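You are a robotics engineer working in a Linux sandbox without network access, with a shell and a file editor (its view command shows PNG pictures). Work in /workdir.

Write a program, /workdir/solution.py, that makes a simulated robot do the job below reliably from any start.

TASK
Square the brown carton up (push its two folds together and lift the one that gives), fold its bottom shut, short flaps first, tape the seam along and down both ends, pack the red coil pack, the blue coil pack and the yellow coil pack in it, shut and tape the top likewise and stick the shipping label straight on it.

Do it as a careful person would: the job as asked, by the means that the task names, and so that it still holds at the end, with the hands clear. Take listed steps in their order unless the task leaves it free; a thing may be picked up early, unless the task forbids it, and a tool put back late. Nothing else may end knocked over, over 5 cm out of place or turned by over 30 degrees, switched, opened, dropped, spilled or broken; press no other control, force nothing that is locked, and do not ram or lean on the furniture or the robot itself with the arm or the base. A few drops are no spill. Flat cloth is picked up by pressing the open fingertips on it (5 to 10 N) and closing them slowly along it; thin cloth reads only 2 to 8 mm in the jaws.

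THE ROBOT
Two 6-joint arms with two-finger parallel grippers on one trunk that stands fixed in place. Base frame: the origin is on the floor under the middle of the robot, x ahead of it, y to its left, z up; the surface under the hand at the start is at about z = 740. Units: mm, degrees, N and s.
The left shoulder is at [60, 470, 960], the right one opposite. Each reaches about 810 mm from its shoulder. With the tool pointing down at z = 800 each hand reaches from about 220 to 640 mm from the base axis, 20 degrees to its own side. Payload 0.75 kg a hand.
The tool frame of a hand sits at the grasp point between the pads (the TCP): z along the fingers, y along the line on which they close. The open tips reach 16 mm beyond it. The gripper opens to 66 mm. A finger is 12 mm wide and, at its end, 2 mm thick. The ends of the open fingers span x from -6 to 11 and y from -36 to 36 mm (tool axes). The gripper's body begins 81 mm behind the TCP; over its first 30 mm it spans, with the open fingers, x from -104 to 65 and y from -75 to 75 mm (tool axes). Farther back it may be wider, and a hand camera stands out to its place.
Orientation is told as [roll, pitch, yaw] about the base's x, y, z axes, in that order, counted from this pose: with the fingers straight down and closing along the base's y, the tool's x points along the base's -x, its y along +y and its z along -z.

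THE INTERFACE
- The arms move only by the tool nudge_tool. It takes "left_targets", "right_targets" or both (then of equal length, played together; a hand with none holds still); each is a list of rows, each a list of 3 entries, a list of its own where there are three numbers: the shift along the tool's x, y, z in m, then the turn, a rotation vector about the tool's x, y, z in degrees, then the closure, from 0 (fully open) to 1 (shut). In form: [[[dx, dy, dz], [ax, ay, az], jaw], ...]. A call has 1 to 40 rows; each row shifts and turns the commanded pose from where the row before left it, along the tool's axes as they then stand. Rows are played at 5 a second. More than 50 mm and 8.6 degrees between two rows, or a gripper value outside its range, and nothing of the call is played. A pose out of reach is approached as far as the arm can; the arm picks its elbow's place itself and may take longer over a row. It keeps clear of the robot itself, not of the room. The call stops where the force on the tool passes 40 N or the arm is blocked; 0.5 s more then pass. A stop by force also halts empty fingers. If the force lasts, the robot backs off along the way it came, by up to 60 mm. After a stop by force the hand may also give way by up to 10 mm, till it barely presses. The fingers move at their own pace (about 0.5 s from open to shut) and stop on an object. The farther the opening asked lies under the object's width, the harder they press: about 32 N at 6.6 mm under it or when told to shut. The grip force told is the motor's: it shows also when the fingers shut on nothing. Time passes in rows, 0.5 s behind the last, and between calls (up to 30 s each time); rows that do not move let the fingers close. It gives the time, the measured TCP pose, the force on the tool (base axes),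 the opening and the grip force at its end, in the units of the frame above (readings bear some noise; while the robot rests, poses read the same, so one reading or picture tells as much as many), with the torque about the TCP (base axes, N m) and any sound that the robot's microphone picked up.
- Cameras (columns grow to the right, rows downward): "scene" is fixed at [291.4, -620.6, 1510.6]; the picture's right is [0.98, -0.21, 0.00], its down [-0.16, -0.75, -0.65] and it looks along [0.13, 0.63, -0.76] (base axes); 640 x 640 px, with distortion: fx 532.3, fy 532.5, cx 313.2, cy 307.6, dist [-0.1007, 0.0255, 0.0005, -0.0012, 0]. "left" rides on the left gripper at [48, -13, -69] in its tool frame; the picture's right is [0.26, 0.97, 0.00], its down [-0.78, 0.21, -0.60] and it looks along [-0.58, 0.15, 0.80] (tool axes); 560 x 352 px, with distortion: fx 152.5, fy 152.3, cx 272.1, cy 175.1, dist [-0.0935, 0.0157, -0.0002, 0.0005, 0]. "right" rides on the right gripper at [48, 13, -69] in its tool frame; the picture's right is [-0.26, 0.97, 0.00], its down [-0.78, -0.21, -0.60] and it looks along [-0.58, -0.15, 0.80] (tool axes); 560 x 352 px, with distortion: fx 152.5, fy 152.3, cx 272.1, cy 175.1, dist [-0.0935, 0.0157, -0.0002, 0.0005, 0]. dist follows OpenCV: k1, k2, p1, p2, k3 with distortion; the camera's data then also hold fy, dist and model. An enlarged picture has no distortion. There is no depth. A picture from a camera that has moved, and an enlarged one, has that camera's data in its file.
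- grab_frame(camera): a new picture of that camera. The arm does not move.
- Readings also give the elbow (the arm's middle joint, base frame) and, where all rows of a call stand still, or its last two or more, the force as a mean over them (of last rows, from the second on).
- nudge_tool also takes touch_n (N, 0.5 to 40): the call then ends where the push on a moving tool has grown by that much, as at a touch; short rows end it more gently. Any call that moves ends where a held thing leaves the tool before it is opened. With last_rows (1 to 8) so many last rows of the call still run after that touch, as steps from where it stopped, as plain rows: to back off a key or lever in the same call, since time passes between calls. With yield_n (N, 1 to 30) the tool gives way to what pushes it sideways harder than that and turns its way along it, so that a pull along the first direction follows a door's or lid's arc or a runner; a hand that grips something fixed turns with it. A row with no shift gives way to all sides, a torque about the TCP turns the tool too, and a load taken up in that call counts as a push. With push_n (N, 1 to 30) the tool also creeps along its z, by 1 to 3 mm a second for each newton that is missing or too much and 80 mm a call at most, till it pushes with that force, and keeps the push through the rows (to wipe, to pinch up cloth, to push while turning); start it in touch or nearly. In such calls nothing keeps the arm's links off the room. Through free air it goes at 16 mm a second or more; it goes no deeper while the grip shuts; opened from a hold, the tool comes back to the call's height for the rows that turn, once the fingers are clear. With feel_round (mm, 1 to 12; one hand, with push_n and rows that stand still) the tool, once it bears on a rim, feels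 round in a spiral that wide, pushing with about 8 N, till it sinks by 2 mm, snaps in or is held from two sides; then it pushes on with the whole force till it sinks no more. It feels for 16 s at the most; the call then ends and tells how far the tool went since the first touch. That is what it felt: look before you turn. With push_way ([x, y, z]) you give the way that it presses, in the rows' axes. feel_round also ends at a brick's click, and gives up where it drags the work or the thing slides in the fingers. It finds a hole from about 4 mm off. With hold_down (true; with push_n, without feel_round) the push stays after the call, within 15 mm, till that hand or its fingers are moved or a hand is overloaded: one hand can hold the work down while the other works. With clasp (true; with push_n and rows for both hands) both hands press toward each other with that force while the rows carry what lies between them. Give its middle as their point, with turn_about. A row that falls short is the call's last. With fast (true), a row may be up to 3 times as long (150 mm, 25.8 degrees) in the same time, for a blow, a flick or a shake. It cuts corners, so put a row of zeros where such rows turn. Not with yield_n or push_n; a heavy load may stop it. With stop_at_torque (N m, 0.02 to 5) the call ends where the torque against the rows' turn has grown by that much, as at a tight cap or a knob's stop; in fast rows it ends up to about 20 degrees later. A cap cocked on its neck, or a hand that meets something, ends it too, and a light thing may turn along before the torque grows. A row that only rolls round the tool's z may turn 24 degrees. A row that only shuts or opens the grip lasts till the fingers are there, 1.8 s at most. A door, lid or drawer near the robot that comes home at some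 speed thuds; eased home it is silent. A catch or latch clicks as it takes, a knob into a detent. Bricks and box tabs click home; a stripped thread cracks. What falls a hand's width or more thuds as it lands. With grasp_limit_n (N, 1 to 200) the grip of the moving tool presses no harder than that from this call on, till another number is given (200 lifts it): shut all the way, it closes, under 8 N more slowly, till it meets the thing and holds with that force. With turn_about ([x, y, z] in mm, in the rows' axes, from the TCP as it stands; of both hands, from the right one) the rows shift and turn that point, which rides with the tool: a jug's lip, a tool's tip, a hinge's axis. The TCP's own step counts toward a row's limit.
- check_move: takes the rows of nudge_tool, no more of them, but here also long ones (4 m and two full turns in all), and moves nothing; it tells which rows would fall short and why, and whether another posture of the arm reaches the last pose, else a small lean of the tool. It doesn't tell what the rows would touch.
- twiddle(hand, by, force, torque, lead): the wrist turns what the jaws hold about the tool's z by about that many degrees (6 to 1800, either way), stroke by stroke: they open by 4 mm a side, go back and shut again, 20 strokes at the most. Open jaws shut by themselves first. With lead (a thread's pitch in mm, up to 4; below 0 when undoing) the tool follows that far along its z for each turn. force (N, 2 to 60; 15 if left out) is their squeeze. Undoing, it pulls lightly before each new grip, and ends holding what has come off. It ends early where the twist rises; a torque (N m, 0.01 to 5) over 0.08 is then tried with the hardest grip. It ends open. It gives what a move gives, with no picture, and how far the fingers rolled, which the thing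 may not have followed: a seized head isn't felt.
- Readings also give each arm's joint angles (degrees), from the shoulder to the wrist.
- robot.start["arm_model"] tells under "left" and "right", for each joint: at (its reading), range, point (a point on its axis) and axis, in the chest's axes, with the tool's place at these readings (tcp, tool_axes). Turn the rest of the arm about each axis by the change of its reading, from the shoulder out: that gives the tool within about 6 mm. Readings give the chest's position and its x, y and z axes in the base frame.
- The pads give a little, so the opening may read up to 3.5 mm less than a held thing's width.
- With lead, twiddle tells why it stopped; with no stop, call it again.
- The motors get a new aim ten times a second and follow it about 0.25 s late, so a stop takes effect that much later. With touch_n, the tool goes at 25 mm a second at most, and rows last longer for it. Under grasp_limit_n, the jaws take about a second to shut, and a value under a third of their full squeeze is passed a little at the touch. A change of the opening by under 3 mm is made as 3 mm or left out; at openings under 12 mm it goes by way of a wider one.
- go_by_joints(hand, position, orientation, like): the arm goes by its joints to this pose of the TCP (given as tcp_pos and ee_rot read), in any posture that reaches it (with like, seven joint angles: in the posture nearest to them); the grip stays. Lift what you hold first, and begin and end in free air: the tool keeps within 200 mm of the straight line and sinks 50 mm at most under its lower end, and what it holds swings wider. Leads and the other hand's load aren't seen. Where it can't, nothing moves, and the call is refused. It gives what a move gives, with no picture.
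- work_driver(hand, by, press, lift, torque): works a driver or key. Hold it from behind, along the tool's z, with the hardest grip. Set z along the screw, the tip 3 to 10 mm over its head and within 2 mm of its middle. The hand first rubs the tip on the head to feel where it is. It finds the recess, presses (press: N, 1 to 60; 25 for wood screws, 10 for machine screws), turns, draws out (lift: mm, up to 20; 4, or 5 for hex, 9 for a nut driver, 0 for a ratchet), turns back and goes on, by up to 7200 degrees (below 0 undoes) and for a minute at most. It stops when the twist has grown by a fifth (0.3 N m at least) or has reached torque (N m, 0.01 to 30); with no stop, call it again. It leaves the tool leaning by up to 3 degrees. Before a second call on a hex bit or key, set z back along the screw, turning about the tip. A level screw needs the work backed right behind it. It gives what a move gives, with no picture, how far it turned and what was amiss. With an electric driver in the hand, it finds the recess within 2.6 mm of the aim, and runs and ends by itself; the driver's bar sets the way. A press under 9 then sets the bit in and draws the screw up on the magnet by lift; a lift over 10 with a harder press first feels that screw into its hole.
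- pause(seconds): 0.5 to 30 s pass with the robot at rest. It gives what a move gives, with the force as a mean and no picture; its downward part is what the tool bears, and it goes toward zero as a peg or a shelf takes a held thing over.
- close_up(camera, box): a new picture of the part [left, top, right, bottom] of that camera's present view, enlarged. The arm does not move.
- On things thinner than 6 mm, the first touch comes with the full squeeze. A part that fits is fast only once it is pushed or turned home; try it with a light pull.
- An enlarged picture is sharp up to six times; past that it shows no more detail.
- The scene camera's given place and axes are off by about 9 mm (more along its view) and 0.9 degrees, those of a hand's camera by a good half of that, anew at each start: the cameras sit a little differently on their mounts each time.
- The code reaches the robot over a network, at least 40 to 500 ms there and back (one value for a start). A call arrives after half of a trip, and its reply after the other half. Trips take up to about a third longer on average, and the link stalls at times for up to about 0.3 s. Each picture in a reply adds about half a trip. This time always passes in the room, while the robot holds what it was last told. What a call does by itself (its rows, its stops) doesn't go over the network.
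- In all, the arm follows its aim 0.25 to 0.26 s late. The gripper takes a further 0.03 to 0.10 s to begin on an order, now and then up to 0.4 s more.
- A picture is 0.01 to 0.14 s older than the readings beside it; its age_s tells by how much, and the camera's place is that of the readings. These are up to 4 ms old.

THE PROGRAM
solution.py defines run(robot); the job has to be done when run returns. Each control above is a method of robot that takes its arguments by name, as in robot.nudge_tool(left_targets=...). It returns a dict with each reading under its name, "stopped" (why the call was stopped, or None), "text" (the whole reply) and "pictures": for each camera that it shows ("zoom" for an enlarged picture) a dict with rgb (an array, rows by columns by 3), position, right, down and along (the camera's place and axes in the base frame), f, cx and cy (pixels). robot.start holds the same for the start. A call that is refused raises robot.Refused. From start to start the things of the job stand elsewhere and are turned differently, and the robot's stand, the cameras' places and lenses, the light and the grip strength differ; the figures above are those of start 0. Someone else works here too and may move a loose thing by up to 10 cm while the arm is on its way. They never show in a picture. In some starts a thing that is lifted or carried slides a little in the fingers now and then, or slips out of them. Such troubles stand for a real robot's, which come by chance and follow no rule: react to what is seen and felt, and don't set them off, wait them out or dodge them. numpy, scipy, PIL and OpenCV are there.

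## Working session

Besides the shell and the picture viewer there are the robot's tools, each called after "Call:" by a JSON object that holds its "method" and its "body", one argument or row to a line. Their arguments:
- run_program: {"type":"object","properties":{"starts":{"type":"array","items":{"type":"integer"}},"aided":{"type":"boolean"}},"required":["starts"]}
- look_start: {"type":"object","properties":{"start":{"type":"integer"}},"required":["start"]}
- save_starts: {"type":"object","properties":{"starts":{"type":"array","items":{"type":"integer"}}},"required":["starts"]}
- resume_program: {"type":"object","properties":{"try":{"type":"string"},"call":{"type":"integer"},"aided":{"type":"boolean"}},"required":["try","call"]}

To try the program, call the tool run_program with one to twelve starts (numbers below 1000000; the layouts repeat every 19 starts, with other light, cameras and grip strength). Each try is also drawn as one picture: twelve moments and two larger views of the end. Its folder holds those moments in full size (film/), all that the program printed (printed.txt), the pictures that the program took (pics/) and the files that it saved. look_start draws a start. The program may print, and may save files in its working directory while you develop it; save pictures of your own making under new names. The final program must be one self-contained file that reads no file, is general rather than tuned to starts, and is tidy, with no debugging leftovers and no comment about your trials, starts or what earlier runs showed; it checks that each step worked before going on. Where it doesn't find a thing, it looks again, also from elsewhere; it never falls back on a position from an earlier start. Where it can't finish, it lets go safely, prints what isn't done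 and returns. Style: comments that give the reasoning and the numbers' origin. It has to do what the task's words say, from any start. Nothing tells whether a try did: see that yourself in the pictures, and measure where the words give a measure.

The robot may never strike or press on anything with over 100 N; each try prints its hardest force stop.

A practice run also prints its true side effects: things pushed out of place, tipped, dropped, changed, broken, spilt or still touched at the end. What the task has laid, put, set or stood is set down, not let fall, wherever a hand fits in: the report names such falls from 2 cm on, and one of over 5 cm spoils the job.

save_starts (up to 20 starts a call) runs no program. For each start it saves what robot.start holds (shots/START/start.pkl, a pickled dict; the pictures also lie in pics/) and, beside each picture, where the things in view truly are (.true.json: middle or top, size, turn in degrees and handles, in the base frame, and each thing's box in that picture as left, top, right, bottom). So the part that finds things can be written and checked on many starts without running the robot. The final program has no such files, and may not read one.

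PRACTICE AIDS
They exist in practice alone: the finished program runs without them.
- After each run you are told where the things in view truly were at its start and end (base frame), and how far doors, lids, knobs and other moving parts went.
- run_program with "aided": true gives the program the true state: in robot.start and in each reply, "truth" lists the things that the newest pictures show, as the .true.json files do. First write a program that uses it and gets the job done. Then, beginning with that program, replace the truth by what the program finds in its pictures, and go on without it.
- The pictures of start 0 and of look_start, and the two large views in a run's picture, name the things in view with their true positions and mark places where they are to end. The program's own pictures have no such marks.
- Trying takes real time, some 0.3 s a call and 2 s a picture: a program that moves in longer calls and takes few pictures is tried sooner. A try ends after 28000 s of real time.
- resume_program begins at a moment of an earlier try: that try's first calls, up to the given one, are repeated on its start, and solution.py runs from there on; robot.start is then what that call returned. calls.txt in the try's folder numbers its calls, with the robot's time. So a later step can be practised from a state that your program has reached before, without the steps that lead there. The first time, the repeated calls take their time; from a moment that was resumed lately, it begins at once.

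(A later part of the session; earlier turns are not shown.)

```bash
cd /workdir; cat parts/80_job.py
```

```text
# ----------------------------------------------------------------------------------- the job

# Each thing in the middle of the part of the table where the search for it begins, the masks that
# it is known by, and the hand on whose side it lies.
Sought = namedtuple('Sought', 'thing masks hand')
SOUGHT = {'gun': Sought(GUN.moved(400, -560, -90), gun_masks, 'right'),
          'label': Sought(LABEL.moved(600, -290, 0), label_masks, 'right'),
          **{colour: Sought(PACK.moved(390, 220, 0), partial(pack_masks, colour=colour), 'left') for colour in COLOURS},
          'tray': Sought(TRAY, tray_masks, 'left')}
TRIES = 5
FACING = range(-100, -79, 5)                   # the carton's yaws with a long wall toward the robot


class Job:
    def __init__(self, robot):
        self.body = Body(robot)
        self.room = self.body.room
        self.things = {}
        self.handle_width = self.gun_home = None
        self.hold = (GUN_SWING, 0)             # how the gun last lay in the hand
        self.views = []                        # the last pictures of the carton
        self.or_else = []                      # how else it may stand, if a step was broken off

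    @property
    def carton(self):
        return self.things['carton']

    def note(self, name, thing):
        self.things[name] = thing
        self.room.things[name] = thing.bulk()
        return thing

    def locate(self, name, near, span, turn, views=(), hand=None):
        """Find a thing within `span` mm and `turn` degrees of `near`: in the given views, else from above,
        else from other sides and farther round."""
        masks, hand = SOUGHT[name].masks, hand or SOUGHT[name].hand
        thing = find(near, views, masks, span, turn) if views else None
        for distance, least, side in ((280, 0, None), (300, 20, 180), (360, 20, 90), (360, 20, 270)):
            if thing is None:
                view = self.body.look_at(hand, near.shape(), distance, range(least, 55, 15), side)
                thing = find(near, [view], masks, span, turn)
                span, turn = max(span, 200), max(turn, 60)
        if thing is None:
            raise Trouble(f'the {name} is not to be seen')
        return self.note(name, thing)

    def calibration_views(self, hand, target):
        """Seven pictures of the target from postures that differ as much as they can."""
        body = self.body
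        postures = body.viewpoints(hand, target, 340, (10, 20, 30, 40))[0]
        postures = postures[(postures[:, 4] > 0) & (np.abs(postures[:, [3, 5]]).max(1) < 125)]
        if len(postures) < 7:
            raise Trouble(f'the {hand} camera cannot get round the carton')
        chosen = [body.arms[hand].aim]
        for _ in range(7):
            gaps = np.linalg.norm((postures[:, None] - chosen) * vec(2, 2, 2, 1, 1.5, 0.7), axis=2)
            chosen.append(postures[gaps.min(1).argmax()])
        views, waiting = [], chosen[1:]
        while waiting:
            waiting.sort(key=lambda q: np.abs(q - body.arms[hand].aim).sum())
            body.travel(hand, waiting.pop(0))
            views.append(body.look(hand))
        return views

    def stand_back(self, hand):
        """Raise a hand on its own side, looking down on that side of the table."""
        self.body.approach(hand, [Pose(vec(400, -330 * SIDE[hand], 1060), FINGERS_DOWN)])

    def survey(self):
        """Learn the robot's errors on the flat carton, then find the other things and the free table."""
        body = self.body
        views = [body.view(camera, picture) for camera, picture in body.robot.start['pictures'].items()]
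        self.stand_back('right')
        for _ in range(3):
            scores = [view.mask('card') - 2.0 * view.mask('table') for view in views]
            carton = search(Carton(420, -170, -90, wall=2), views, scores, 220, 50)[0]
            views = []
            for hand in HANDS:
                views += self.calibration_views(hand, carton.point(-120 if hand == 'left' else 40, 0, 0))
                self.stand_back(hand)
                views.append(body.look(hand))
            views.append(body.look('scene'))
            errors, carton, agreement = calibrate(views, carton)
            if np.mean(np.greater(agreement, 50)) > 0.85:
                break
            # The carton was moved meanwhile, or is not where it was thought to be.
            views = [body.look(camera) for camera in (*HANDS, 'scene')]
        else:
            raise Trouble('the flat carton is not to be seen')
        body.adopt(errors)
        self.note('carton', carton)
        for name in ('gun', 'label', *COLOURS):
            thing, _, hand = SOUGHT[name]
            self.locate(name, thing, 240, 45, [view for view in views if view.camera in (hand, 'scene')])
        packs = np.mean([(pack.x, pack.y, pack.yaw) for pack in map(self.things.get, COLOURS)], 0)
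        self.locate('tray', TRAY.moved(*packs), 60, 10, [view for view in views if view.camera != 'right'])
        self.room.map_table(views)

    def measure(self, *expected):
        """Look at the carton from above and from both ends, and take note of its place and its hinges' angles.
        Of several ways that it is expected to stand, the one counts that fits best."""
        body, expected = self.body, expected or [self.carton]
        self.room.things['carton'] = sum((carton.bulk() for carton in expected), Boxes())
        free = [hand for hand, arm in body.arms.items() if not arm.holds]
        shape, yaw = expected[0].shape(), expected[0].yaw
        for span, aside, enough in ((0, 20, 0.75), (130, -20, 0.68), (200, 50, 0.6)):
            self.views = [body.look_at(free[-1], shape, 390, (0, 12, 24)),
                          body.look_at(free[-1], shape, 390, (35, 45, 55), yaw - aside),
                          body.look_at(free[0], shape, 390, (25, 35, 45, 55), yaw + 180 + aside)]
            fits = [find_carton(carton, self.views, self.room, reach) for carton in expected for reach in {0, span}]
            found, share = max(fits, key=lambda fit: fit[1])
            if share > enough:
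                self.or_else = []
                return self.note('carton', found)
        raise Trouble('the carton does not look as it should')

    def approach(self, run, name='carton'):
        """Bring the hands to the first poses of their runs, and make sure that nobody has moved the
        thing meanwhile: then a camera would see the table where it is thought to be."""
        for hand in set(HANDS) - set(run):
            self.stand_back(hand)
        for hand, poses in run.items():
            self.body.approach(hand, poses)
        points = self.things[name].shape().samples(25)
        for view in map(self.body.look, (*run, 'scene')):
            if view.read(ndimage.binary_erosion(view.mask('table'), iterations=4), points).mean() > 0.05:
                raise Trouble(f'the {name} has been moved')

    # ------------------------------------------------------------------------ squaring it up

    def grip_gun(self):
        """Take the lying gun's handle between the fingers."""
        body = self.body
        gun = self.locate('gun', self.things['gun'], 130, 40)
        self.approach({'right': [gun_pick(gun, 90, opening=OPEN), gun_pick(gun)]}, 'gun')
        body.go('right', gun_pick(gun, 30))
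        body.go('right', gun_pick(gun), step=8, settle=1)
        self.handle_width = body.grip('right', 0)
        if not 14 < self.handle_width < 28:
            raise Trouble("the fingers missed the gun's handle")
        self.gun_home = self.gun_home or gun
        return gun

    def release_gun(self, gun):
        self.body.grip('right', 54)
        self.body.go('right', gun_pick(gun, 110))
        found = self.locate('gun', gun, 130, 40, [self.body.look('right')])
        if np.linalg.norm(found.centre - gun.centre) > 25 or abs(found.yaw - gun.yaw) > 15:
            raise Trouble('the gun does not lie where it was to')

    def slide_gun(self, target):
        gun = self.grip_gun()
        self.body.go('right', gun_pick(target, 1), step=8, turn=3, settle=1)
        self.release_gun(target)

    def move_gun_aside(self):
        self.slide_gun(gun_berth(self.room, self.gun_home or self.things['gun'], self.carton))

    def place_flat_carton(self):
        """Push the flat carton to where both hands have room to square it and to take it up."""
        def runs(carton):
            return [*squaring_runs(carton), clasp_runs(opened(carton), BOTTOM_UP, 0)]

        body = self.body
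        target = best_stand(stands(self.room, self.carton, FACING, runs), self.carton)
        for slack in range(3, 11):
            here, there = (room_for(self.room, runs(carton), HERE)[0] for carton in (self.carton, target))
            run, after = best_push(self.room, self.carton, target)
            if here > min(there, 15) - slack or run is None:
                return
            (hand, (_, beside, *pushing, above)), = run.items()
            self.approach(run)
            body.go(hand, shifted(beside, Z * 5), step=10)
            # The rim is 4 to 8 mm high; the fingers stay just off the table, to which they would stick.
            fix = body.feel_down({hand: beside})[hand] + Z * 1.5
            body.go(hand, *(shifted(pose, fix) for pose in (beside, *pushing)), step=5)
            body.go(hand, above)
            self.measure(after)

    def square(self):
        """Push the folds together till the right one gives, and swing it up and well past the right angle."""
        if self.carton.wall < 8:
            self.place_flat_carton()
        body, carton, start = self.body, self.carton, self.carton.wall
        if 79 < start < 100:
            return
        self.approach(squaring_runs(carton)[0])
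        beside = {'left': fold_stop(carton, 10), 'right': fold_lifter(carton, start, 10)}
        body.move({hand: [shifted(pose, Z * 5)] for hand, pose in beside.items()}, step=10)
        # The folds are only a few mm high, and fingertips that press on the table stick to it.
        fix = {'right': np.zeros(3), **body.feel_down(beside if start < 8 else {'left': beside['left']})}

        def at_folds(left, right):
            return {'left': [shifted(pose, fix['left']) for pose in left], 'right': [shifted(pose, fix['right']) for pose in right]}

        body.move(at_folds([fold_stop(carton, 10, 1), fold_stop(carton, 3, 1), fold_stop(carton, -10, -1)],
                           [fold_lifter(carton, start, gap, up) for gap, up in ((10, 1), (3, 1), (-3, -0.5))]), step=3, settle=2)
        # The hands were sent 10 and 3 mm into their folds, and are held back by as much between them.
        found = {'left': body.left.offset @ carton.along + 10, 'right': body.right.offset @ carton.along - 3}
        if abs(found['left'] - found['right']) > 8:
            raise Trouble('the fingers are not on the folds')
        fix = {hand: fix[hand] + carton.along * found[hand] for hand in HANDS}
        # (angle to reach, N toward the hinge, N round it). Pressing toward the hinge keeps the fingers in the
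        # fold and the carton on the table; the left hand leans away from its wall, and leaves before it is met.
        for end, inward, onward in ((12, 16, 0), (30, 10, 0), (50, 8, 0), (72, 8, 0), (90, 6, 0), (110, 5, 0), (126, 4, 3), (OVERBENT, 3, 5)):
            if end > start:
                walls = np.linspace(start, end, 6)[1:]
                spoke = about(2, carton.yaw) @ about(1, -walls[2])
                body.right.push = (spoke @ vec(-inward, 0, onward), TIP_EDGE)
                if end == 90:
                    body.go('left', fold_stop(carton, 25, 30, 30), fold_stop(carton, 145, 190, 30))
                stops = [fold_stop(carton, -8, -1) if end < 50 else fold_stop(carton, -4, 0, np.interp(wall, [30, 50], [16, 30])) for wall in walls]
                paths = at_folds(stops, [fold_lifter(carton, wall) for wall in walls])
                body.move(paths if end < 90 else {'right': paths['right']}, step=6)
                if body.right.offset @ spoke[:, 0] < -9:
                    raise Trouble('the fingers slipped off the fold')
                start = end
        body.pause(10)                         # the creases take a few seconds to set
        body.relax()
        body.go('right', *(shifted(fold_lifter(carton, wall), fix['right']) for wall in range(130, 84, -5)), step=8)
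        body.shift('right', carton.along * 90 + Z * 20)
        if not 79 < self.measure(opened(carton)).wall < 100:
            raise Trouble('the carton is not square')

    def tumble(self, tumble, after):
        """Give the carton a quarter turn in the air, and set it down as `after`."""
        body, before = self.body, self.carton
        coming, leaving = clasp_runs(before, tumble, 0), clasp_runs(after, tumble, 1)
        self.approach({hand: coming[hand] + leaving[hand][::-1] for hand in HANDS})
        start, end = before.centre, after.centre
        for gap, step in ((14, 12), (0, 8)):
            body.move(both(clasp, (tumble, start, before.yaw, 0, gap)), step=step)
        # The carton's weight twists it between the fingertips, and the joints' friction may take 5 N off their squeeze.
        body.press_together((before.yaw + after.yaw) / 2, 14, 1.1)
        body.move(both(clasp, (tumble, start, before.yaw)), settle=4)
        if abs((body.right.offset - body.left.offset) @ before.along) > 12:
            raise Trouble('the fingers are not on the end walls')
        self.or_else = [after]
        # At 915 the flaps' tips swing clear of the table.
        way = [(at_height(start, max(start[2] + 30, 880)), before.yaw, 0)]
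        way += [(at_height(start + (end - start) * t, 915 if t < 1 else max(end[2] + 30, 860)), before.yaw + (after.yaw - before.yaw) * t, t)
                for t in np.linspace(0, 1, 7)[1:]]
        body.move(both(clasp, *((tumble, *stage) for stage in way)), step=10, turn=4)
        body.move(both(clasp, (tumble, end - Z * 4, after.yaw, 1)), step=6, settle=1)
        body.relax()
        body.move(both(clasp, (tumble, end, after.yaw, 1, 12), (tumble, end + Z * 70, after.yaw, 1, 25)), step=8)
        self.measure(after)

    def stand_bottom_up(self):
        def runs(carton):
            return [clasp_runs(carton, BOTTOM_UP, 1), *sleeve_runs(carton)]

        if self.carton.lying:
            standing = Carton(0, 0, 0, lying=False, wall=self.carton.wall)
            self.tumble(BOTTOM_UP, best_stand(stands(self.room, standing, (-90, -80), runs), self.carton))

    # ------------------------------------------------------------------------ shutting an end

    def true_up(self, stand, wall):
        """Clasp the open sleeve, shear it to the angle `wall`, and carry it to the stand."""
        body, carton, stand = self.body, self.carton, replace(stand, wall=wall)
        self.approach(both(sleeve_clasp, (carton, 22, 50), (carton,), (stand,), (stand, 22, 50)))
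        body.move(both(sleeve_clasp, (carton, 14)), step=12)
        body.move(both(sleeve_clasp, (carton,)), step=8)
< truncated lines 265-360 >
...both(squeeze, (way[0],)), step=8)
        for before, after in itertools.pairwise(way):
            body.press_together((before.yaw + after.yaw) / 2, 6)
            body.move(both(squeeze, (after,)), step=10, turn=4, settle=3 * (before is way[0]))
        body.relax()
        body.move(both(squeeze, (way[-1], 15), (way[-1], 20, 60)))
        self.measure(way[-1])

    def bring(self, yaws, runs_for, cargo=(), avoid=Boxes()):
        """Slide the carton to where there is room for runs_for(carton), unless it stands there."""
        for slack in (3, 6, 9):
            here = min(room_for(self.room, runs_for(self.carton), HERE, cargo), room_for_carton(self.room, self.carton, HERE, avoid))[0]
            there, stops = (here, ()) if here > 10 else best_slide(self.room, self.carton, yaws, runs_for, cargo, avoid)
            if here > there - slack:
                break
            self.slide(*stops)
        return self.carton

    # -------------------------------------------------------------------------------- taping

    def weigh_gun(self):
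        """See how the gun lies in the hand, and have the arm allow for it. Returns its swing and slide."""
        arm = self.body.right
        self.hold = find_held_gun(self.body.look('right')) or self.hold
        if arm.width < 10:
            raise Trouble('the gun is not in the hand')
        held = gun_in_hand(*self.hold)
        arm.load, arm.cargo = (GUN_WEIGHT, held.p + held.R @ GUN_BALANCE), gun_cargo(held)
        return self.hold

    def take_gun(self):
        """Lift the gun and let it swing down in the fingers. It stops at about 53 degrees from the level,
        so tilting the hand adds to the swing."""
        body, gun = self.body, self.grip_gun()
        del self.room.things['gun']
        body.right.holds, body.right.load = 'gun', (GUN_WEIGHT / 2, FINGERTIP)
        body.go('right', *(gun_raised(gun, angle) for angle in (15, 30, 45)), step=12)
        body.right.load = (GUN_WEIGHT, Z * 110)
        tilt = 0
        for _ in range(4):
            body.go('right', gun_raised(gun, 50, 80, tilt), step=15, turn=3, settle=3)
            missing = GUN_SWING - self.weigh_gun()[0]
            if missing < 3:
                break
            tilt = min(tilt + missing, 45)
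        body.go('right', gun_raised(gun, 50, 80))

    def put_gun(self):
        """Stand the gun on its nose and lay it down about that, where it lay."""
        body, gun = self.body, self.things['gun']
        tilt = max(self.weigh_gun()[0] - 55, 0)
        body.approach('right', [gun_raised(gun, 55, 70), gun_raised(gun, 55, 0, tilt), gun_pick(gun)])
        body.go('right', gun_raised(gun, 55, 15, tilt), step=12)
        body.right.load = (GUN_WEIGHT / 2, FINGERTIP)
        body.go('right', *(gun_raised(gun, angle, 0, tilt * angle / 55) for angle in (55, 45, 35, 25, 15, 6)), step=8)
        body.right.unload()
        body.go('right', gun_pick(gun), step=5, settle=2)
        self.note('gun', gun)
        self.release_gun(gun)

    def tape(self):
        """Run the gun up the right end, along the seam and down the left end, and cut. The left hand holds
        the flaps shut until the tape does, and then the carton."""
        body, carton = self.body, self.carton
        self.approach(taping_runs(carton)[0])
        roller = Roller(body, carton, self.weigh_gun(), self.handle_width)
        body.go('left', flap_holder(carton, 40), step=6)
        for up, force in ((3, 4), (0, 8)):
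            body.left.push = (-Z * force, FINGERTIP)
            body.go('left', flap_holder(carton, up), step=6, settle=2)
        if abs(body.left.offset[2]) > 14:
            raise Trouble('the fingers do not hold the flaps shut')
        roller.climb()
        roller.go(-50, ON_TOP, -18, (2, 7), 2, trim=Y)
        body.left.push = NO_FORCE
        body.shift('left', Z * 15, step=5)
        body.shift('left', Z * 25 + carton.across * 40 - carton.along * 20)
        self.note('carton', replace(carton, flaps=SHUT))
        body.approach('left', taping_runs(carton)[1]['left'])
        body.go('left', carton_holder(carton, 0), step=8)
        body.left.push = (-Z * 7, FINGERTIP)
        body.shift('left', 0, settle=3)
        roller.finish()
        body.relax()
        body.shift('left', Z * 80 + Y * 40)
        body.go('right', roller.pose(ON_WALL + 32, 62, -40), roller.pose(0, 82, -20), step=20)

    def seal(self):
        if is_taped(self.carton, self.views):
            return
        self.bring(range(-55, -14, 5), taping_runs, [('right', gun_cargo(gun_in_hand(GUN_SWING)))])
        self.take_gun()
        self.tape()
        self.put_gun()
        if not is_taped(self.measure(), self.views):
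            raise Trouble('the tape does not cover the seam and both ends')
        self.note('carton', replace(self.carton, flaps=SHUT))

    def return_gun(self):
        """Slide the gun back to where it was found, with the carton clear of that place and of the way to the label."""
        to_label = swept_by('right', peeling_run(self.things['label'])[:3:2], UPRIGHT + TOP + 15)
        self.bring(range(-100, -29, 10), labelling_runs, avoid=self.gun_home.bulk() + to_label)
        self.slide_gun(self.gun_home)

    # ------------------------------------------------------------------------------- packing

    def lay_on_side(self):
        """The first of two quarter turns from bottom up to top up."""
        def runs(carton):
            return [clasp_runs(carton, BACK_DOWN, 1), clasp_runs(carton, TOP_UP, 0)]

        if not self.carton.lying:
            self.bring(FACING, lambda carton: [clasp_runs(carton, BACK_DOWN, 0)])
            lying = Carton(0, 0, 0, flaps=SHUT)
            self.tumble(BACK_DOWN, best_stand(stands(self.room, lying, (-90, -80), runs), self.carton))

    def stand_upright(self):
        """The second: to a place that leaves room to hand the packs over."""
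        def runs(carton):
            return [clasp_runs(carton, TOP_UP, 1), *packing_runs(carton)]

        if not self.carton.lying:
            return
        upright = Carton(0, 0, 0, lying=False, other_flaps=SHUT)
        candidates = stands(self.room, upright, (-90, -80), runs)
        options = [best_stand(candidates, upright.moved(380, y, -90), 0.1) for y in (-160, -220, -280)]
        self.tumble(TOP_UP, max(options, key=lambda carton: min(relay_spot(self.room.supposing('carton', carton))[0], 10)))

    def take_pack(self, hand, colour):
        body, arm = self.body, self.body.arms[hand]
        pack = self.locate(colour, self.things[colour], 130, 40, hand=hand)
        self.approach(packing_run(hand, pack.centre, pack.axes, 70), colour)
        # The open fingers have only 6 mm to spare on each side, hence a second look from close by.
        pack = find(pack, [body.look(hand)], SOUGHT[colour].masks, 8, 6) or pack
        body.go(hand, pack_grip(pack.centre, pack.axes, 35), step=10, settle=1)
        body.go(hand, shifted(pack_grip(pack.centre, pack.axes), -at_height(arm.offset, 0)), step=8, settle=1)
        if not 46 < body.grip(hand, 0) < 60:
            raise Trouble(f'the fingers missed the {colour} pack')
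        del self.room.things[colour]
        tool = arm.goal
        held = Pose(tool.R.T @ (pack.centre - tool.p), tool.R.T @ pack.axes)
        arm.holds, arm.load, arm.cargo = colour, (PACK_WEIGHT, held.p), cargo_balls(PACK.body.placed(held.p, held.R), 27)
        body.go(hand, pack_grip(pack.centre, pack.axes, 70), step=15)

    def set_pack_down(self, hand, centre, axes, height):
        """Lower the held pack till it stands, and let go."""
        body, arm = self.body, self.body.arms[hand]
        above, near, down = (pack_grip(centre, axes, up) for up in (height, 20, -3))
        body.go(hand, near, step=12, settle=1)
        lack = -at_height(arm.offset, 0)
        body.go(hand, shifted(down, lack), step=6, settle=2)
        if arm.offset[2] > 16 or arm.width < 40:
            raise Trouble('a pack has not gone down')
        arm.unload()
        body.grip(hand, OPEN)
        body.go(hand, above, step=15)

    def park_pack(self, hand):
        """Set the held pack down where both hands reach it."""
        colour, spot = self.body.arms[hand].holds, relay_spot(self.room)[1]
        self.body.approach(hand, [pack_grip(spot.centre, spot.axes, up) for up in (70, 0)])
        self.set_pack_down(hand, spot.centre, spot.axes, 70)
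        self.note(colour, spot)

    def pack(self, colour):
        """The left hand alone reaches the tray and the right alone the carton's floor, so the pack goes by way of the table."""
        if colour not in self.room.things:
            return
        pack = self.things[colour]
        self.bring(FACING, packing_runs)
        if room_for(self.room, [packing_run('right', pack.centre, pack.axes, 70)], HERE, but=(colour, 'tray'))[0] < 0:
            self.take_pack('left', colour)
            self.park_pack('left')
        self.take_pack('right', colour)
        slot = pack_slot(self.carton, SLOTS[colour])
        self.approach({'right': [pack_grip(*slot, up) for up in (170, 60, 0)]})
        self.set_pack_down('right', *slot, 170)
        self.measure()

    # ----------------------------------------------------------------------------- labelling

    def take_label(self):
        """Pinch the end that overhangs the feeder, and peel the label up and back off its backing."""
        body = self.body
        if body.right.holds:
            return
        label = self.locate('label', self.things['label'], 130, 40)
        _, before, astride, *peeling = run = peeling_run(label)
        self.approach({'right': run}, 'label')
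        body.go('right', before, step=10, settle=1)
        body.go('right', shifted(astride, -body.right.offset), step=5, settle=1)
        body.grip('right', 0)
        body.go('right', *peeling, step=5, settle=1)
        view = body.look('right')
        if view.read(view.light > BRIGHT[0], label.shape().samples(15)).mean() > 0.5:
            raise Trouble('the label is still on its feeder')
        body.right.holds, body.right.cargo = 'label', cargo_balls(block(0, -20, 65, (LABEL_WIDTH, 60, 100)))

    def lay_label(self, place):
        """The label hangs from the fingers. Its far end is touched down first, and the rest laid round that."""
        body = self.body
        body.go('right', label_grip(place, -3, 100, 40, 0), step=10, settle=2)
        at = partial(label_grip, place.moved(*(place.centre - body.right.offset)[:2], place.yaw), pitch=40)
        body.go('right', *(at(LABEL_LENGTH / 2 - math.sqrt(98 ** 2 - up ** 2), up, opening=0) for up in (75, 55, 30, 4)), step=4, settle=1)
        body.right.unload()
        body.go('right', at(-41, 6, opening=8), settle=3)
        body.go('right', at(-90, 7, opening=8), step=3)
        body.go('right', at(-100, 50, opening=8))

    def stick_label(self):
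        if self.body.right.holds:
            self.approach(labelling_runs(self.carton)[0])
            self.lay_label(label_place(self.carton))

    def press_label(self):
        """Smooth the label down with both fingertips, along its middle and along its edges, and see that it lies straight."""
        body, label = self.body, label_place(self.carton)
        for opening in (16, 54):
            wiper = partial(label_wiper, label, opening=opening)
            body.approach('right', [wiper(45, 40), wiper(-48, 0)])
            body.go('right', wiper(45, 4), step=8)
            body.right.push = (-Z * 6, TIP_EDGE)
            body.go('right', wiper(45, 0), settle=4)
            body.go('right', wiper(-48, 0), step=5, settle=2)
            body.relax()
            body.go('right', wiper(-48, 15), step=3)
            body.go('right', wiper(-48, 45))
        label = label_place(self.measure())
        found = find(label, self.views, partial(label_masks, z=label.z), 40, 20)
        if found is None or abs(found.yaw - label.yaw) > 5:
            raise Trouble('the label is not seen straight on the carton')

    # ------------------------------------------------------------------------- the whole job

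    def withdraw(self):
        for hand in HANDS:
            self.stand_back(hand)

    def recover(self):
        """After a step has gone wrong: get the hands free, see how the carton stands, and put the gun or a pack down."""
        body = self.body
        body.relax()
        for hand, arm in body.arms.items():
            if arm.holds not in (None, 'label') and arm.width < 10:
                # It has slipped out, so it is to be sought below the hand.
                self.note(arm.holds, self.things[arm.holds].moved(*arm.tip[:2], self.things[arm.holds].yaw))
                arm.unload()
            with contextlib.suppress(Trouble):
                body.back_off(hand)
        self.withdraw()
        if 'carton' in self.things:
            self.measure(self.carton, *self.or_else)
        for hand, arm in body.arms.items():
            if arm.holds == 'gun':
                self.put_gun()
            elif arm.holds in COLOURS:
                self.park_pack(hand)

    def attempt(self, what, step):
        """Each step begins from what is seen, so it can be begun again."""
        for again in range(TRIES):
            try:
                if again:
                    self.recover()
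                step()
                return True
            except Trouble as trouble:
                print(f'{what}: {trouble}')
        return False

    def give_up(self):
        with contextlib.suppress(Trouble):
            self.recover()
            if self.body.right.holds == 'label':
                self.body.approach('right', [label_grip(self.things['label'], along, up, 40, 0) for along, up in ((-3, 130), (-41, 4))])
                self.lay_label(self.things['label'])
            self.withdraw()

    def steps(self):
        def shutting(end):
            return [(f"fold the {end}'s short flaps", self.crease), (f"fold the {end}'s long flaps", self.fold),
                    (f'tape the {end}', self.seal)]

        return [('find the things', self.survey), ('move the gun aside', self.move_gun_aside), ('square the carton up', self.square),
                ('stand it bottom up', self.stand_bottom_up), *shutting('bottom'),
                ('lay it on its side', self.lay_on_side), ('stand it upright', self.stand_upright),
                *((f'pack the {colour} pack', partial(self.pack, colour)) for colour in COLOURS), *shutting('top'),
                ('put the gun back', self.return_gun), ('take the label', self.take_label), ('stick it on', self.stick_label),
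                ('press it down', self.press_label), ('take the hands away', self.withdraw)]


def run(robot):
    job = Job(robot)
    steps = job.steps()
    for done, (what, step) in enumerate(steps):
        if not job.attempt(what, step):
            job.give_up()
            print('Not done:', '; '.join(what for what, _ in steps[done:]))
            return
    print('The carton is packed, taped and labelled.')
```

```bash
cd /workdir; sed -n 258,365p parts/80_job.py
```

```text
    def true_up(self, stand, wall):
        """Clasp the open sleeve, shear it to the angle `wall`, and carry it to the stand."""
        body, carton, stand = self.body, self.carton, replace(stand, wall=wall)
        self.approach(both(sleeve_clasp, (carton, 22, 50), (carton,), (stand,), (stand, 22, 50)))
        body.move(both(sleeve_clasp, (carton, 14)), step=12)
        body.move(both(sleeve_clasp, (carton,)), step=8)
        body.press_together(carton.yaw, 11, 1.1)
        body.move(both(sleeve_clasp, (carton,)), settle=4)
        body.move(both(sleeve_clasp, (carton, 0, 8), (stand, 0, 8), (stand, 0, -3)), step=6, turn=2, settle=3)
        body.relax()
        body.move(both(sleeve_clasp, (stand, 12), (stand, 22, 50)), step=8)
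        self.measure(replace(stand, wall=90))

    def set_for_folding(self):
        """Have the carton stand where there is room to fold it. While both ends are open it shears, and more
        than 2.5 degrees out of square the short flaps would catch on the long ones."""
        if self.carton.other_flaps == SHUT:
            return self.bring(FACING, folding_runs)
        wall = 90
        for slack in (4, 6, 8, 10, 12):
            stand, skew = self.carton, self.carton.wall - 90
            if room_for(self.room, folding_runs(stand), HERE)[0] < 8 - slack:
                stand = best_stand(stands(self.room, stand, FACING, sleeve_runs), stand, 0.1)
            elif abs(skew) < 2.5:
                return self.carton
            # The walls spring back a little, so what one squeeze lacked is added to the next.
            wall -= skew * (0.25 if wall == 90 else 0.8)
            self.true_up(stand, wall)
        raise Trouble('the carton does not stay square')

    def crease(self):
        """Bend both short flaps in as far as they go, and hold them there. They spring back to about 72 degrees."""
        body, carton = self.body, self.set_for_folding()
        self.approach(folding_runs(carton)[0])
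        body.move(both(short_flap, (carton, 0, 8)), step=15)
        for start, end, force in ((0, 50, 2), (50, 95, 2.5), (95, 120, 4)):
            for hand, arm in body.arms.items():
                arm.push = ((-SIDE[hand] * carton.along * cos(end) - Z * sin(end)) * force, FINGERTIP)
            body.move(both(short_flap, *((carton, angle) for angle in np.linspace(start, end, 4))), step=8, settle=1)
        body.pause(8)
        body.relax()
        body.move(both(short_flap, *((carton, angle, 8) for angle in np.linspace(120, 36, 5))), step=12)
        body.move({hand: [shifted(arm.goal, Z * 50 + SIDE[hand] * carton.along * 60)] for hand, arm in body.arms.items()})
        if min(self.measure(replace(carton, flaps=(72, 72, 0, 0))).flaps[:2]) < 58:
            raise Trouble('a short flap is not creased')

    def pinch_flap(self, hand, angle):
        body = self.body
        body.go(hand, long_flap(hand, self.carton, angle, 0, 50), step=12)
        if body.grip(hand, 0) < 1.2:
            raise Trouble('the fingers missed a long flap')

    def bend_flap(self, hand, start, end, force):
        arm = self.body.arms[hand]
        arm.push = (-Z * force, FINGERTIP)
        angles = np.linspace(start, end, int(abs(end - start)) // 7 + 2)
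        self.body.go(hand, *(long_flap(hand, self.carton, angle) for angle in angles), step=6, turn=3)
        if arm.width < 1.2 or np.linalg.norm(arm.offset) > 22:
            raise Trouble('a long flap does not follow the fingers')

    def fold(self):
        """Fold the long flaps over the short ones. Those stand up far enough to jam them, so the right
        hand holds them down until the far flap has them covered."""
        body, carton = self.body, self.set_for_folding()
        near, far = np.clip(carton.flaps[2:], 0, 50)
        _, wedging, pinching = folding_runs(carton)
        if far < 20:
            self.approach({**wedging, 'left': pinching['left']})
            body.go('right', wedge(carton, 12, 50), step=15)
            body.grip('right', OPEN)
            body.right.push = (-Z * 2, FINGERTIP)
            body.go('right', wedge(carton, -18), step=4, settle=2)
        else:
            self.approach({'left': [long_flap('left', carton, far, 60, 50), *pinching['left']]})
        self.pinch_flap('left', far)
        self.bend_flap('left', far, 60, 3)
        if far < 20:
            body.right.push = NO_FORCE
            body.go('right', wedge(carton, -18, 40), wedge(carton, 100, 40), step=15)
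        self.bend_flap('left', 60, CREASED, 3)
        body.approach('right', [long_flap('right', carton, near, 60, 50), *pinching['right']])
        self.pinch_flap('right', near)
        self.bend_flap('right', near, 52, 3)
        self.bend_flap('left', CREASED, 48, 1)    # out of the way of the right hand's lower finger
        self.bend_flap('right', 52, CREASED, 4)
        body.pause(6)
        body.relax()
        for state in ((50, 0, 0), (46, 0, 25), (46, 60, 25)):
            body.move(both(long_flap, (carton, *state)), step=10, settle=1)
        if min(self.measure(replace(carton, flaps=LOOSE)).flaps[2:]) < 20:
            raise Trouble('a long flap is not creased')

    def slide(self, *stops):
        """Slide the standing carton through the stops between the hands. They are slippery, so it follows
        only along its length or turning on the spot."""
        body, way = self.body, [self.carton]
        for stop in stops:
            begin, end = ((carton.x, carton.y, carton.yaw) for carton in (way[-1], stop))
            way += [stop.moved(*place) for place in np.linspace(begin, end, int(abs(end[2] - begin[2])) // 15 + 2)[1:]]
        self.approach({hand: squeeze_runs(way[0])[hand] + [squeeze(hand, carton) for carton in way] for hand in HANDS})
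        body.move(both(squeeze, (way[0], 15)))
        body.move(both(squeeze, (way[0],)), step=8)
        for before, after in itertools.pairwise(way):
            body.press_together((before.yaw + after.yaw) / 2, 6)
            body.move(both(squeeze, (after,)), step=10, turn=4, settle=3 * (before is way[0]))
        body.relax()
        body.move(both(squeeze, (way[-1], 15), (way[-1], 20, 60)))
```

```bash
cd /workdir; cat parts/70_poses.py
```

```text
# ---------------------------------------------------------------- the hands' poses for each step

def leaning(way, lean, down=-Z):
    """Tool axes with the fingers `lean` degrees from `down` toward `way`, the camera behind them."""
    return tool_frame(down * cos(lean) + way * sin(lean), down * sin(lean) - way * cos(lean))


TIP_EDGE = vec(-6, 0, 16)


def edge_pose(point, way, lean, opening=OPEN, down=-Z):
    """A leaning hand with the leading edge of its fingertips at `point`."""
    R = leaning(way, lean, down)
    return Pose(point - R @ TIP_EDGE, R, opening)


def both(pose_of, *states):
    """Paths of both hands through pose_of(hand, *state)."""
    return {hand: [pose_of(hand, *state) for state in states] for hand in HANDS}


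OVERBENT = 136                                 # the walls spring back by 46 degrees, and do not bend farther than this


def pushing_run(hand, point, way, length):
    """Shut fingers that come down beside a point of the flat carton's rim and push it along `way`. They lean
    away from the shoulder as far as reach demands; past 15 degrees they would ride up on what is ahead of them."""
    out = at_height(point - SHOULDER[hand], 0)
    lean = min(np.interp(np.linalg.norm(out), [430, 700], [0, 40]), 15 if unit(out) @ way > 0.3 else 40)
    R = leaning(unit(out), lean)
    tip = at_height(point, TABLE + 8.5 * sin(lean)) - way * (2 + 8.5 * abs(R[:, 0] @ way))
    return {hand: [tip_pose(tip + way * far + Z * up, R, 0) for far, up in ((-12, 60), (-12, 0), (length + 2, 0), (length - 10, 0), (length - 10, 60))]}


def fold_stop(carton, gap=0, up=0, lean=16):
    """The left fingertips on the table against the carton's left fold. The push has to run through the
    hinges, 4 mm above the table: at a lean of 16 degrees the 17 mm wide tips touch at that height."""
    fold = at_height(carton.point(-LENGTH / 2 - WIDTH / 2 * cos(carton.wall) - gap, 0, 0), TABLE + 17 * sin(lean) + up)
    return edge_pose(fold, carton.along, lean)


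def fold_lifter(carton, wall, gap=0, up=0):
    """The right fingertips at the right fold, which gives: it swings up about the lower wall's right
    hinge. The fingers right themselves as it rises, so that their edge stays in the groove between the boards."""
    hinge = at_height(carton.point(LENGTH / 2 - WIDTH / 2 * cos(carton.wall), 0, 0), TABLE + BOARD)
    fold = hinge + (carton.along * cos(wall) + Z * sin(wall)) * (WIDTH + gap) + Z * up
    return edge_pose(fold, -carton.along, np.interp(wall, [20, 70, 85, 140], [33, 8, 0, -25]))


def squaring_runs(carton):
    walls = np.linspace(carton.wall, OVERBENT, 8)
    return [{'left': [fold_stop(carton, 12, 60), fold_stop(carton), fold_stop(carton, lean=30)],
             'right': [fold_lifter(carton, carton.wall, 12, 60), *(fold_lifter(carton, wall) for wall in walls)]}]


def opened(carton, wall=90):
    """The lying carton with its end walls at another angle and its lower wall where it was."""
    centre = carton.point(WIDTH / 2 * (cos(wall) - cos(carton.wall)), 0, 0)
    return replace(carton, x=centre[0], y=centre[1], wall=wall)


# A quarter turn of the carton about its length, clasped between the ends of the fingers, which alone
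# grip well. `hold` and `camera` are (across, up) from its middle before the turn; they are chosen so that
# the hands stay high and their rails and cameras clear of the table before and after.
Tumble = namedtuple('Tumble', 'hold camera turn')
BOTTOM_UP, BACK_DOWN, TOP_UP = Tumble((-5, 42), (0, -1), -90), Tumble((40, 10), (-1, 0), 90), Tumble((36, 38), (-1, 0), 90)


def clasp(hand, tumble, centre, yaw, part=0, gap=0):
    R = about(2, yaw) @ about(0, tumble.turn * part)
    camera = R @ vec(0, *tumble.camera)
    point = centre + R @ vec(SIDE[hand] * (END + gap), *tumble.hold) - camera * 8.5
    return edge_pose(point, -SIDE[hand] * R[:, 0], 83, 56, camera)


def clasp_runs(carton, tumble, part):
    """Coming to the carton before the turn (part 0), or leaving it after (part 1)."""
    return both(clasp, *((tumble, carton.centre + Z * up, carton.yaw, part, gap) for up, gap in ((65, 22), (0, 14), (0, 0))),
                (tumble, at_height(carton.centre, 915), carton.yaw, 0.5))


def squeeze(hand, carton, gap=0, up=0):
    """Open fingers on an end wall, to slide and turn the standing carton. The hands lean outward as
    far as the flaps' height demands, and the left one, which has farther to reach, always."""
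    lean = 38 if hand == 'left' else np.interp(min(carton.flaps), [0, 30, 90], [35, 20, 12])
    return edge_pose(carton.point(SIDE[hand] * (END + gap), 0, 15 + up), -SIDE[hand] * carton.along, lean)


def squeeze_runs(carton):
    return both(squeeze, (carton, 22, 70), (carton, 14), (carton,))


def sleeve_clasp(hand, carton, gap=0, up=0):
    """The fingers' ends side by side on an end wall of the standing carton, so that they set that wall's direction."""
    outward = SIDE[hand] * heading(carton.yaw + carton.wall - 90)
    return edge_pose(carton.point(SIDE[hand] * LENGTH / 2, 0, 20 + up) + outward * (BOARD + gap), -outward, 83, OPEN)


def short_flap(hand, carton, angle, gap=0):
    """Two fingertips, so that the walls do not shear, on a short flap bent by `angle`. At a lean of 44
    degrees the rails pass beyond the long flaps' ends, and the two hands' brackets clear each other."""
    out = SIDE[hand] * carton.along
    way, face = Z * cos(angle) - out * sin(angle), out * cos(angle) + Z * sin(angle)
    tip = (carton.point(SIDE[hand] * (END - BOARD / 2), 0, SHORT_HINGE) + way * np.interp(angle, [0, 50, 90, 120], [62, 60, 45, 36])
           + face * (BOARD / 2 + gap + 8.5 * abs(cos(angle + 44))))
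    return tip_pose(tip, leaning(-out, 44), 46)


def wedge(carton, up, opening=OPEN):
    """The right hand upright over the gap between the short flaps; opened, it holds both of them down."""
    return Pose(carton.point(0, -5, LONG_HINGE + 16 + up), tool_frame(-Z, -carton.across), opening)


def long_flap(hand, carton, angle, back=0, opening=0):
    """A hand pinching the corner of a long flap on its own side: the left the far flap, the right the near one."""
    side = SIDE[hand]
    way = Z * cos(angle) + side * carton.across * sin(angle)
    R = leaning(-side * carton.along, 55, -way)
    return Pose(carton.point(side * 100, -side * (WIDTH + BOARD) / 2, LONG_HINGE) + way * 63 - R[:, 2] * back, R, opening)


# At CREASED degrees the finger under a long flap all but touches the end wall. Held there, the flaps
# spring back to about 45, and leave the short ones at about 85.
CREASED, LOOSE = 77, (85, 85, 45, 45)


def folding_runs(carton):
    return [both(short_flap, (carton, 0, 45), (carton, 60), (carton, 120)), {'right': [wedge(carton, 90), wedge(carton, -18)]},
            both(long_flap, (carton, 0, 60, 50), (carton, 0), (carton, 40), (carton, CREASED))]


def sleeve_runs(carton):
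    return [*folding_runs(carton), both(sleeve_clasp, (carton, 22, 50), (carton,))]


def flap_holder(carton, up):
    """The open left fingers on both long flaps, at the end that the tape reaches last."""
    return tip_pose(carton.point(-60, -2, TOP + 8.5 + up), leaning(heading(carton.yaw - 8), 50), OPEN)


def carton_holder(carton, up):
    """The shut left fingers on the far flap, beside the tape's way."""
    return edge_pose(carton.point(-40, 55, TOP + 2.5 + up), heading(carton.yaw - 52), 58, 0)


def gun_pick(gun, up=0, opening=None):
    """The upright hand over the lying gun's handle, its camera toward the nose."""
    return Pose(gun.centre + gun.axes @ (GUN_HOLD + Z * (12 + up)), tool_frame(-Z, gun.axes[:, 0]), opening)


def gun_raised(gun, angle, up=0, tilt=0):
    """The hand that has raised the gun by `angle` about its nose's lower edge, and then by `up`; it may tilt nose up."""
    nose = vec(226, 0, -25)
    tip = gun.centre + gun.axes @ (GUN_HOLD + nose - about(1, angle) @ nose + Z * (up - 4))
    return tip_pose(tip, gun_pick(gun).R @ about(1, tilt))


def roller_at(carton, held, way, up, lean):
    """The hand that has the roller's axle `way` mm along the seam from the carton's middle, toward its
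    left end, and `up` above its top. The gun points down at lean 0; below 0 its handle leads."""
    nose = -Z * cos(lean) - carton.along * sin(lean)
    R = columns(nose, np.cross(-carton.across, nose), -carton.across) @ held.R.T
    return Pose(carton.point(-way, 0, TOP + up) - R @ (held.p + held.R @ ROLLER), R)


ON_WALL, ON_TOP = END + ROLLER_RADIUS, ROLLER_RADIUS + 2
STEEP = -60                                    # the lean at which the roller, not the blade, meets the far end
TAIL = -43                                     # the roller goes this far down the ends, for tails as on the card


def taping_runs(carton):
    held = gun_in_hand(GUN_SWING)
    roller = ((-ON_WALL - 22, TAIL + 10, 3), (-ON_WALL, TAIL, 3), (-ON_WALL, ON_TOP, -3), (-50, ON_TOP, -18), (85, ON_TOP, -40),
              (ON_WALL, ON_TOP, STEEP), (ON_WALL, TAIL, STEEP), (ON_WALL + 35, TAIL, -36))
    return [{'left': [flap_holder(carton, 85), flap_holder(carton, 0)], 'right': [roller_at(carton, held, *r) for r in roller]},
            {'left': [carton_holder(carton, 40), carton_holder(carton, 0)]}]


def gun_cargo(held):
    return cargo_balls(GUN.body.placed(held.p, held.R))


def pack_grip(centre, axes, up=0, opening=None):
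    """A hand on a pack's long sides, 30 mm beyond its middle and leaning back by 26 degrees: in the
    carton, the bracket then passes the far flap and the camera the near one."""
    return tip_pose(centre + axes @ vec(30, 0, 7) + Z * up, axes @ leaning(X, 26), opening)


def pack_slot(carton, slot):
    """Centre and axes of a pack as it touches the carton's floor in slot -1, 0 or 1. In the outer slots
    it is rolled by 20 degrees, which keeps the hand's rail off the short flap."""
    axes = about(2, carton.yaw + 90) @ about(0, -20 * slot) @ about(1, 5)
    rest = np.abs(axes[2]) @ PACK_SIZE / 2
    return carton.point(66 * slot, 10, BOARD / 2 - SHORT_HINGE + rest), axes


SLOTS = dict(zip(COLOURS, (0, 1, -1)))


def packing_run(hand, centre, axes, height=170):
    return {hand: [pack_grip(centre, axes, up, OPEN) for up in (height, height / 3, 0)]}


def packing_runs(carton):
    return [packing_run('right', *pack_slot(carton, slot)) for slot in SLOTS.values()]


def label_grip(label, along, up, pitch, opening):
    """Fingers above and below a label, their tips `along` it from its middle."""
    way = label.axes[:, 0]
    return tip_pose(label.centre + way * along + Z * up, tool_frame(way * cos(pitch) - Z * sin(pitch), leftward(way)), opening)


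def peeling_run(label):
    """Up to the label's overhanging end, and with it up and back."""
    return [label_grip(label, along, up, 25, opening)
            for along, up, opening in ((-95, 25, 30), (-70, 0, 30), (-42, -2, 30), (-47, 15, 0), (-55, 40, 0), (-70, 75, 0), (-90, 130, 0))]


def swept_by(hand, poses, below):
    """The space that the lower parts of a hand take up in these poses."""
    balls = hand_balls(hand, 30)
    return Boxes((centre, np.eye(3), [1.8 * radius] * 3) for pose in poses
                 for centre, radius in zip(pose.p + balls[:, :3] @ pose.R.T, balls[:, 3]) if centre[2] - radius < below)


def label_place(carton):
    """The card shows the label in the middle of one long flap, its length along the seam."""
    x, y, z = carton.point(0, -LABEL_WIDTH / 2 + 1, TOP)
    return Thing(LABEL_SHEET, LABEL_SHEET, z, x, y, carton.yaw + 180)


def label_wiper(label, along, up, opening):
    way = label.axes[:, 0]
    return edge_pose(label.centre + way * along + Z * up, way, 30, opening)


def labelling_runs(carton):
    label = label_place(carton)
    return [{'right': [label_grip(label, along, up, 40, 0) for along, up in ((-3, 130), (-41, 4), (-90, 7))]},
            {'right': [label_wiper(label, 45, 40, 54), label_wiper(label, -48, 0, 54)]}]


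def cargo_balls(shape, spacing=40):
    points = shape.samples(spacing)
    return np.c_[points, np.full(len(points), spacing * 0.45)]


# ------------------------------------------------------------------- where the carton should stand

ENOUGH = 22                                    # degrees or mm to spare, beyond which more is no better
HERE = np.zeros((1, 3))


def room_for(room, runs, places, cargo=(), but=('carton',)):
    """What is to spare, in degrees of the joints and mm from other things, when the runs
    ({hand: poses}) are shifted by each of the places."""
    spare = np.full(len(places), float(ENOUGH))
    runs = [(hand, poses) for run in runs for hand, poses in run.items()]
    for hand, poses in runs:
        p, R = stacked(poses)
        spare = np.minimum(spare, room_along(hand, places[:, None] + p, R)[1].max(0))
    hopeful = spare > -15
    for hand, poses in runs:
        balls = np.vstack([hand_balls(hand, poses[-1].opening or 20), *(b for h, b in cargo if h == hand)])
        points = places[hopeful, None, None] + np.array([pose.p + balls[:, :3] @ pose.R.T for pose in poses])
        spare[hopeful] = np.minimum(spare[hopeful], (room.above_table(points, but) - balls[:, 3]).min((1, 2)) + 5)
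    return spare


def room_for_carton(room, carton, places, avoid=Boxes()):
    """Likewise for the carton itself: clear of other things and of the space to avoid, and on the table but for a corner's tip."""
    points = places[:, None] + carton.shape().samples(45)
    corners = [carton.point(s * END, n * (TOP if carton.lying else WIDTH / 2 + BOARD), 0) for s in (-1, 1) for n in (-1, 1)]
    inside = -on_grid(room.from_table, places[:, None] + corners).max(1)
    apart = np.minimum(room.above_table(points, ('carton',)), avoid.distance(points)).min(1)
    return np.minimum(apart - 15, 14 + np.where(inside > 0, 0.6, 0.3) * inside)


def stands(room, carton, yaws, runs_for, cargo=()):
    """Places for the carton on a 10 mm grid, as (what is to spare for runs_for(carton), carton)."""
    places = vec(*itertools.product(range(270, 500, 10), range(-360, 30, 10), [0]))
    found = []
    for yaw in yaws:
        origin = carton.moved(0, 0, yaw)
        spare = room_for_carton(room, origin, places)
        usable = spare > -10
        spare = np.minimum(spare[usable], room_for(room, runs_for(origin), places[usable], cargo))
        found += [(s, carton.moved(x, y, yaw)) for s, (x, y, _) in zip(spare, places[usable])]
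    return found


def best_stand(candidates, near, weight=0.03):
    """The roomiest stand; each mm of way from `near` counts as `weight` against it, each degree as twice that."""
    def merit(candidate):
        spare, carton = candidate
        return spare - weight * (math.hypot(carton.x - near.x, carton.y - near.y) + 2 * abs(carton.yaw - near.yaw))

    if not candidates:
        raise Trouble('the table has no room for the carton')
    return max(candidates, key=merit)[1]


def best_push(room, carton, target):
    """The first of the fewest pushes on its rim that bring the flat carton to the target: the run, and the carton after it.

    Friction is spread over a radius of about 110 mm, so a push that passes the middle at `lever`
    turns the carton by lever / (110^2 + lever^2) radians a mm. A degree counts as 2.5 mm.
    """
    rim = [(carton.point(side * (LENGTH + WIDTH + BOARD) / 2, at, 0), -side * carton.along) for side in (-1, 1) for at in (-95, 0, 95)]
    rim += [(carton.point(at, side * (LONG_HINGE + FLAP), 0), -side * carton.across) for side in (-1, 1) for at in (-150, -80, 0, 80, 150)]
    pushes, effects = [], []
    for point, way in rim:
        spare, hand = max((room_for(room, [pushing_run(hand, point, way, 40)], HERE)[0], hand) for hand in HANDS)
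        if spare > 3:
            lever = np.cross(point - carton.centre, way)[2]
            pushes.append((hand, point, way))
            effects.append(vec(*way[:2] * 110 ** 2, math.degrees(lever)) / (110 ** 2 + lever ** 2))
    now, worth = vec(carton.x, carton.y, carton.yaw), vec(1, 1, 2.5)
    if pushes:
        wanted = (vec(target.x, target.y, target.yaw) - now) * worth
        lengths = nnls(np.vstack([(effects * worth).T, np.full(len(pushes), 0.1)]), np.r_[wanted, 0])[0]
        for most, i in itertools.product((70, 30), np.argsort(-lengths)[:3]):
            length = min(lengths[i], most)
            run, after = pushing_run(*pushes[i], length), carton.moved(*now + effects[i] * length)
            if length > 4 and room_for(room, [run], HERE)[0] > -5 and room_for_carton(room, after, HERE)[0] > 5:
                return run, after
    return None, carton


def best_slide(room, carton, yaws, runs_for, cargo, avoid):
    """The best way to slide the carton along its length, turn it to one of the yaws, and slide it
    along its length again, so that runs_for(carton) has room. Returns what is to spare and the stops."""
    ticks = np.arange(-150, 151, 10)
    pivots = at_height(carton.centre, 0) + ticks[:, None] * carton.along
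    found = []
    for yaw in yaws:
        turning = [carton.moved(0, 0, angle) for angle in np.linspace(carton.yaw, yaw, 4)]
        spare = np.min([np.minimum(room_for_carton(room, c, pivots), room_for(room, [both(squeeze, (c,))], pivots)) for c in turning], 0) + 8
        usable = np.flatnonzero(spare > min(spare.max() - 5, 5))
        first, second = (grid.ravel() for grid in np.meshgrid(usable, ticks))
        origin = turning[-1]
        places = pivots[first] + second[:, None] * origin.along
        spare = np.min([spare[first], room_for_carton(room, origin, places, avoid),
                        room_for(room, [squeeze_runs(origin)], places) + 8, room_for(room, runs_for(origin), places, cargo)], 0)
        merit = spare - 0.03 * (np.abs(ticks[first]) + np.abs(second) + 2 * abs(yaw - carton.yaw))
        i = merit.argmax()
        stops = [carton.moved(*pivots[first[i], :2], carton.yaw), carton.moved(*pivots[first[i], :2], yaw), carton.moved(*places[i, :2], yaw)]
        found.append((merit[i], spare[i], stops))
    return max(found, key=lambda entry: entry[0])[1:]


def gun_berth(room, gun, carton):
    """Where to slide the gun so that its handle is out of the hands' way: swung toward the robot
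    about the roll, which carries the weight and so stays well on the table."""
    hub = GUN_HUB.centres[0]
    others = ('gun', 'carton')
    found = []
    for turn, x, y in itertools.product(range(0, 51, 10), range(-60, 61, 20), range(-100, 1, 20)):
        roll = gun.centre + gun.axes @ hub + vec(x, y, 0)
        berth = gun.moved(*(roll - about(2, gun.yaw + turn) @ hub)[:2], gun.yaw + turn)
        points = berth.bulk().samples(40)
        spare = min(room.above_table(points, others).min() - 30, -on_grid(room.from_table, roll[None])[0] - 70,
                    room_for(room, [{'right': [gun_pick(gun), gun_pick(berth)]}], HERE, but=others)[0])
        found.append((min(spare, 20) + 0.1 * min(carton.shape().distance(points).min(), 150) - 0.02 * (turn + math.hypot(x, y)), berth))
    return max(found, key=lambda entry: entry[0])[1]


def relay_spot(room):
    """The roomiest place on the table where both hands reach a pack, and what is to spare there."""
    places = vec(*itertools.product(range(260, 480, 10), range(-120, 100, 10), [0]))
    found = []
    for yaw in range(-45, 16, 15):
        pack = replace(PACK, z=TABLE + PACK_SIZE[2] / 2, yaw=yaw)
        points = places[:, None] + pack.bulk().samples(27)
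        spare = np.min([room.above_table(points).min(1) - 20, -on_grid(room.from_table, points).max(1) - 10,
                        room_for(room, [packing_run(hand, pack.centre, pack.axes, 70) for hand in HANDS], places, but=())], 0)
        found.append((spare.max(), pack.moved(*places[spare.argmax(), :2], yaw)))
    return max(found, key=lambda entry: entry[0])
```

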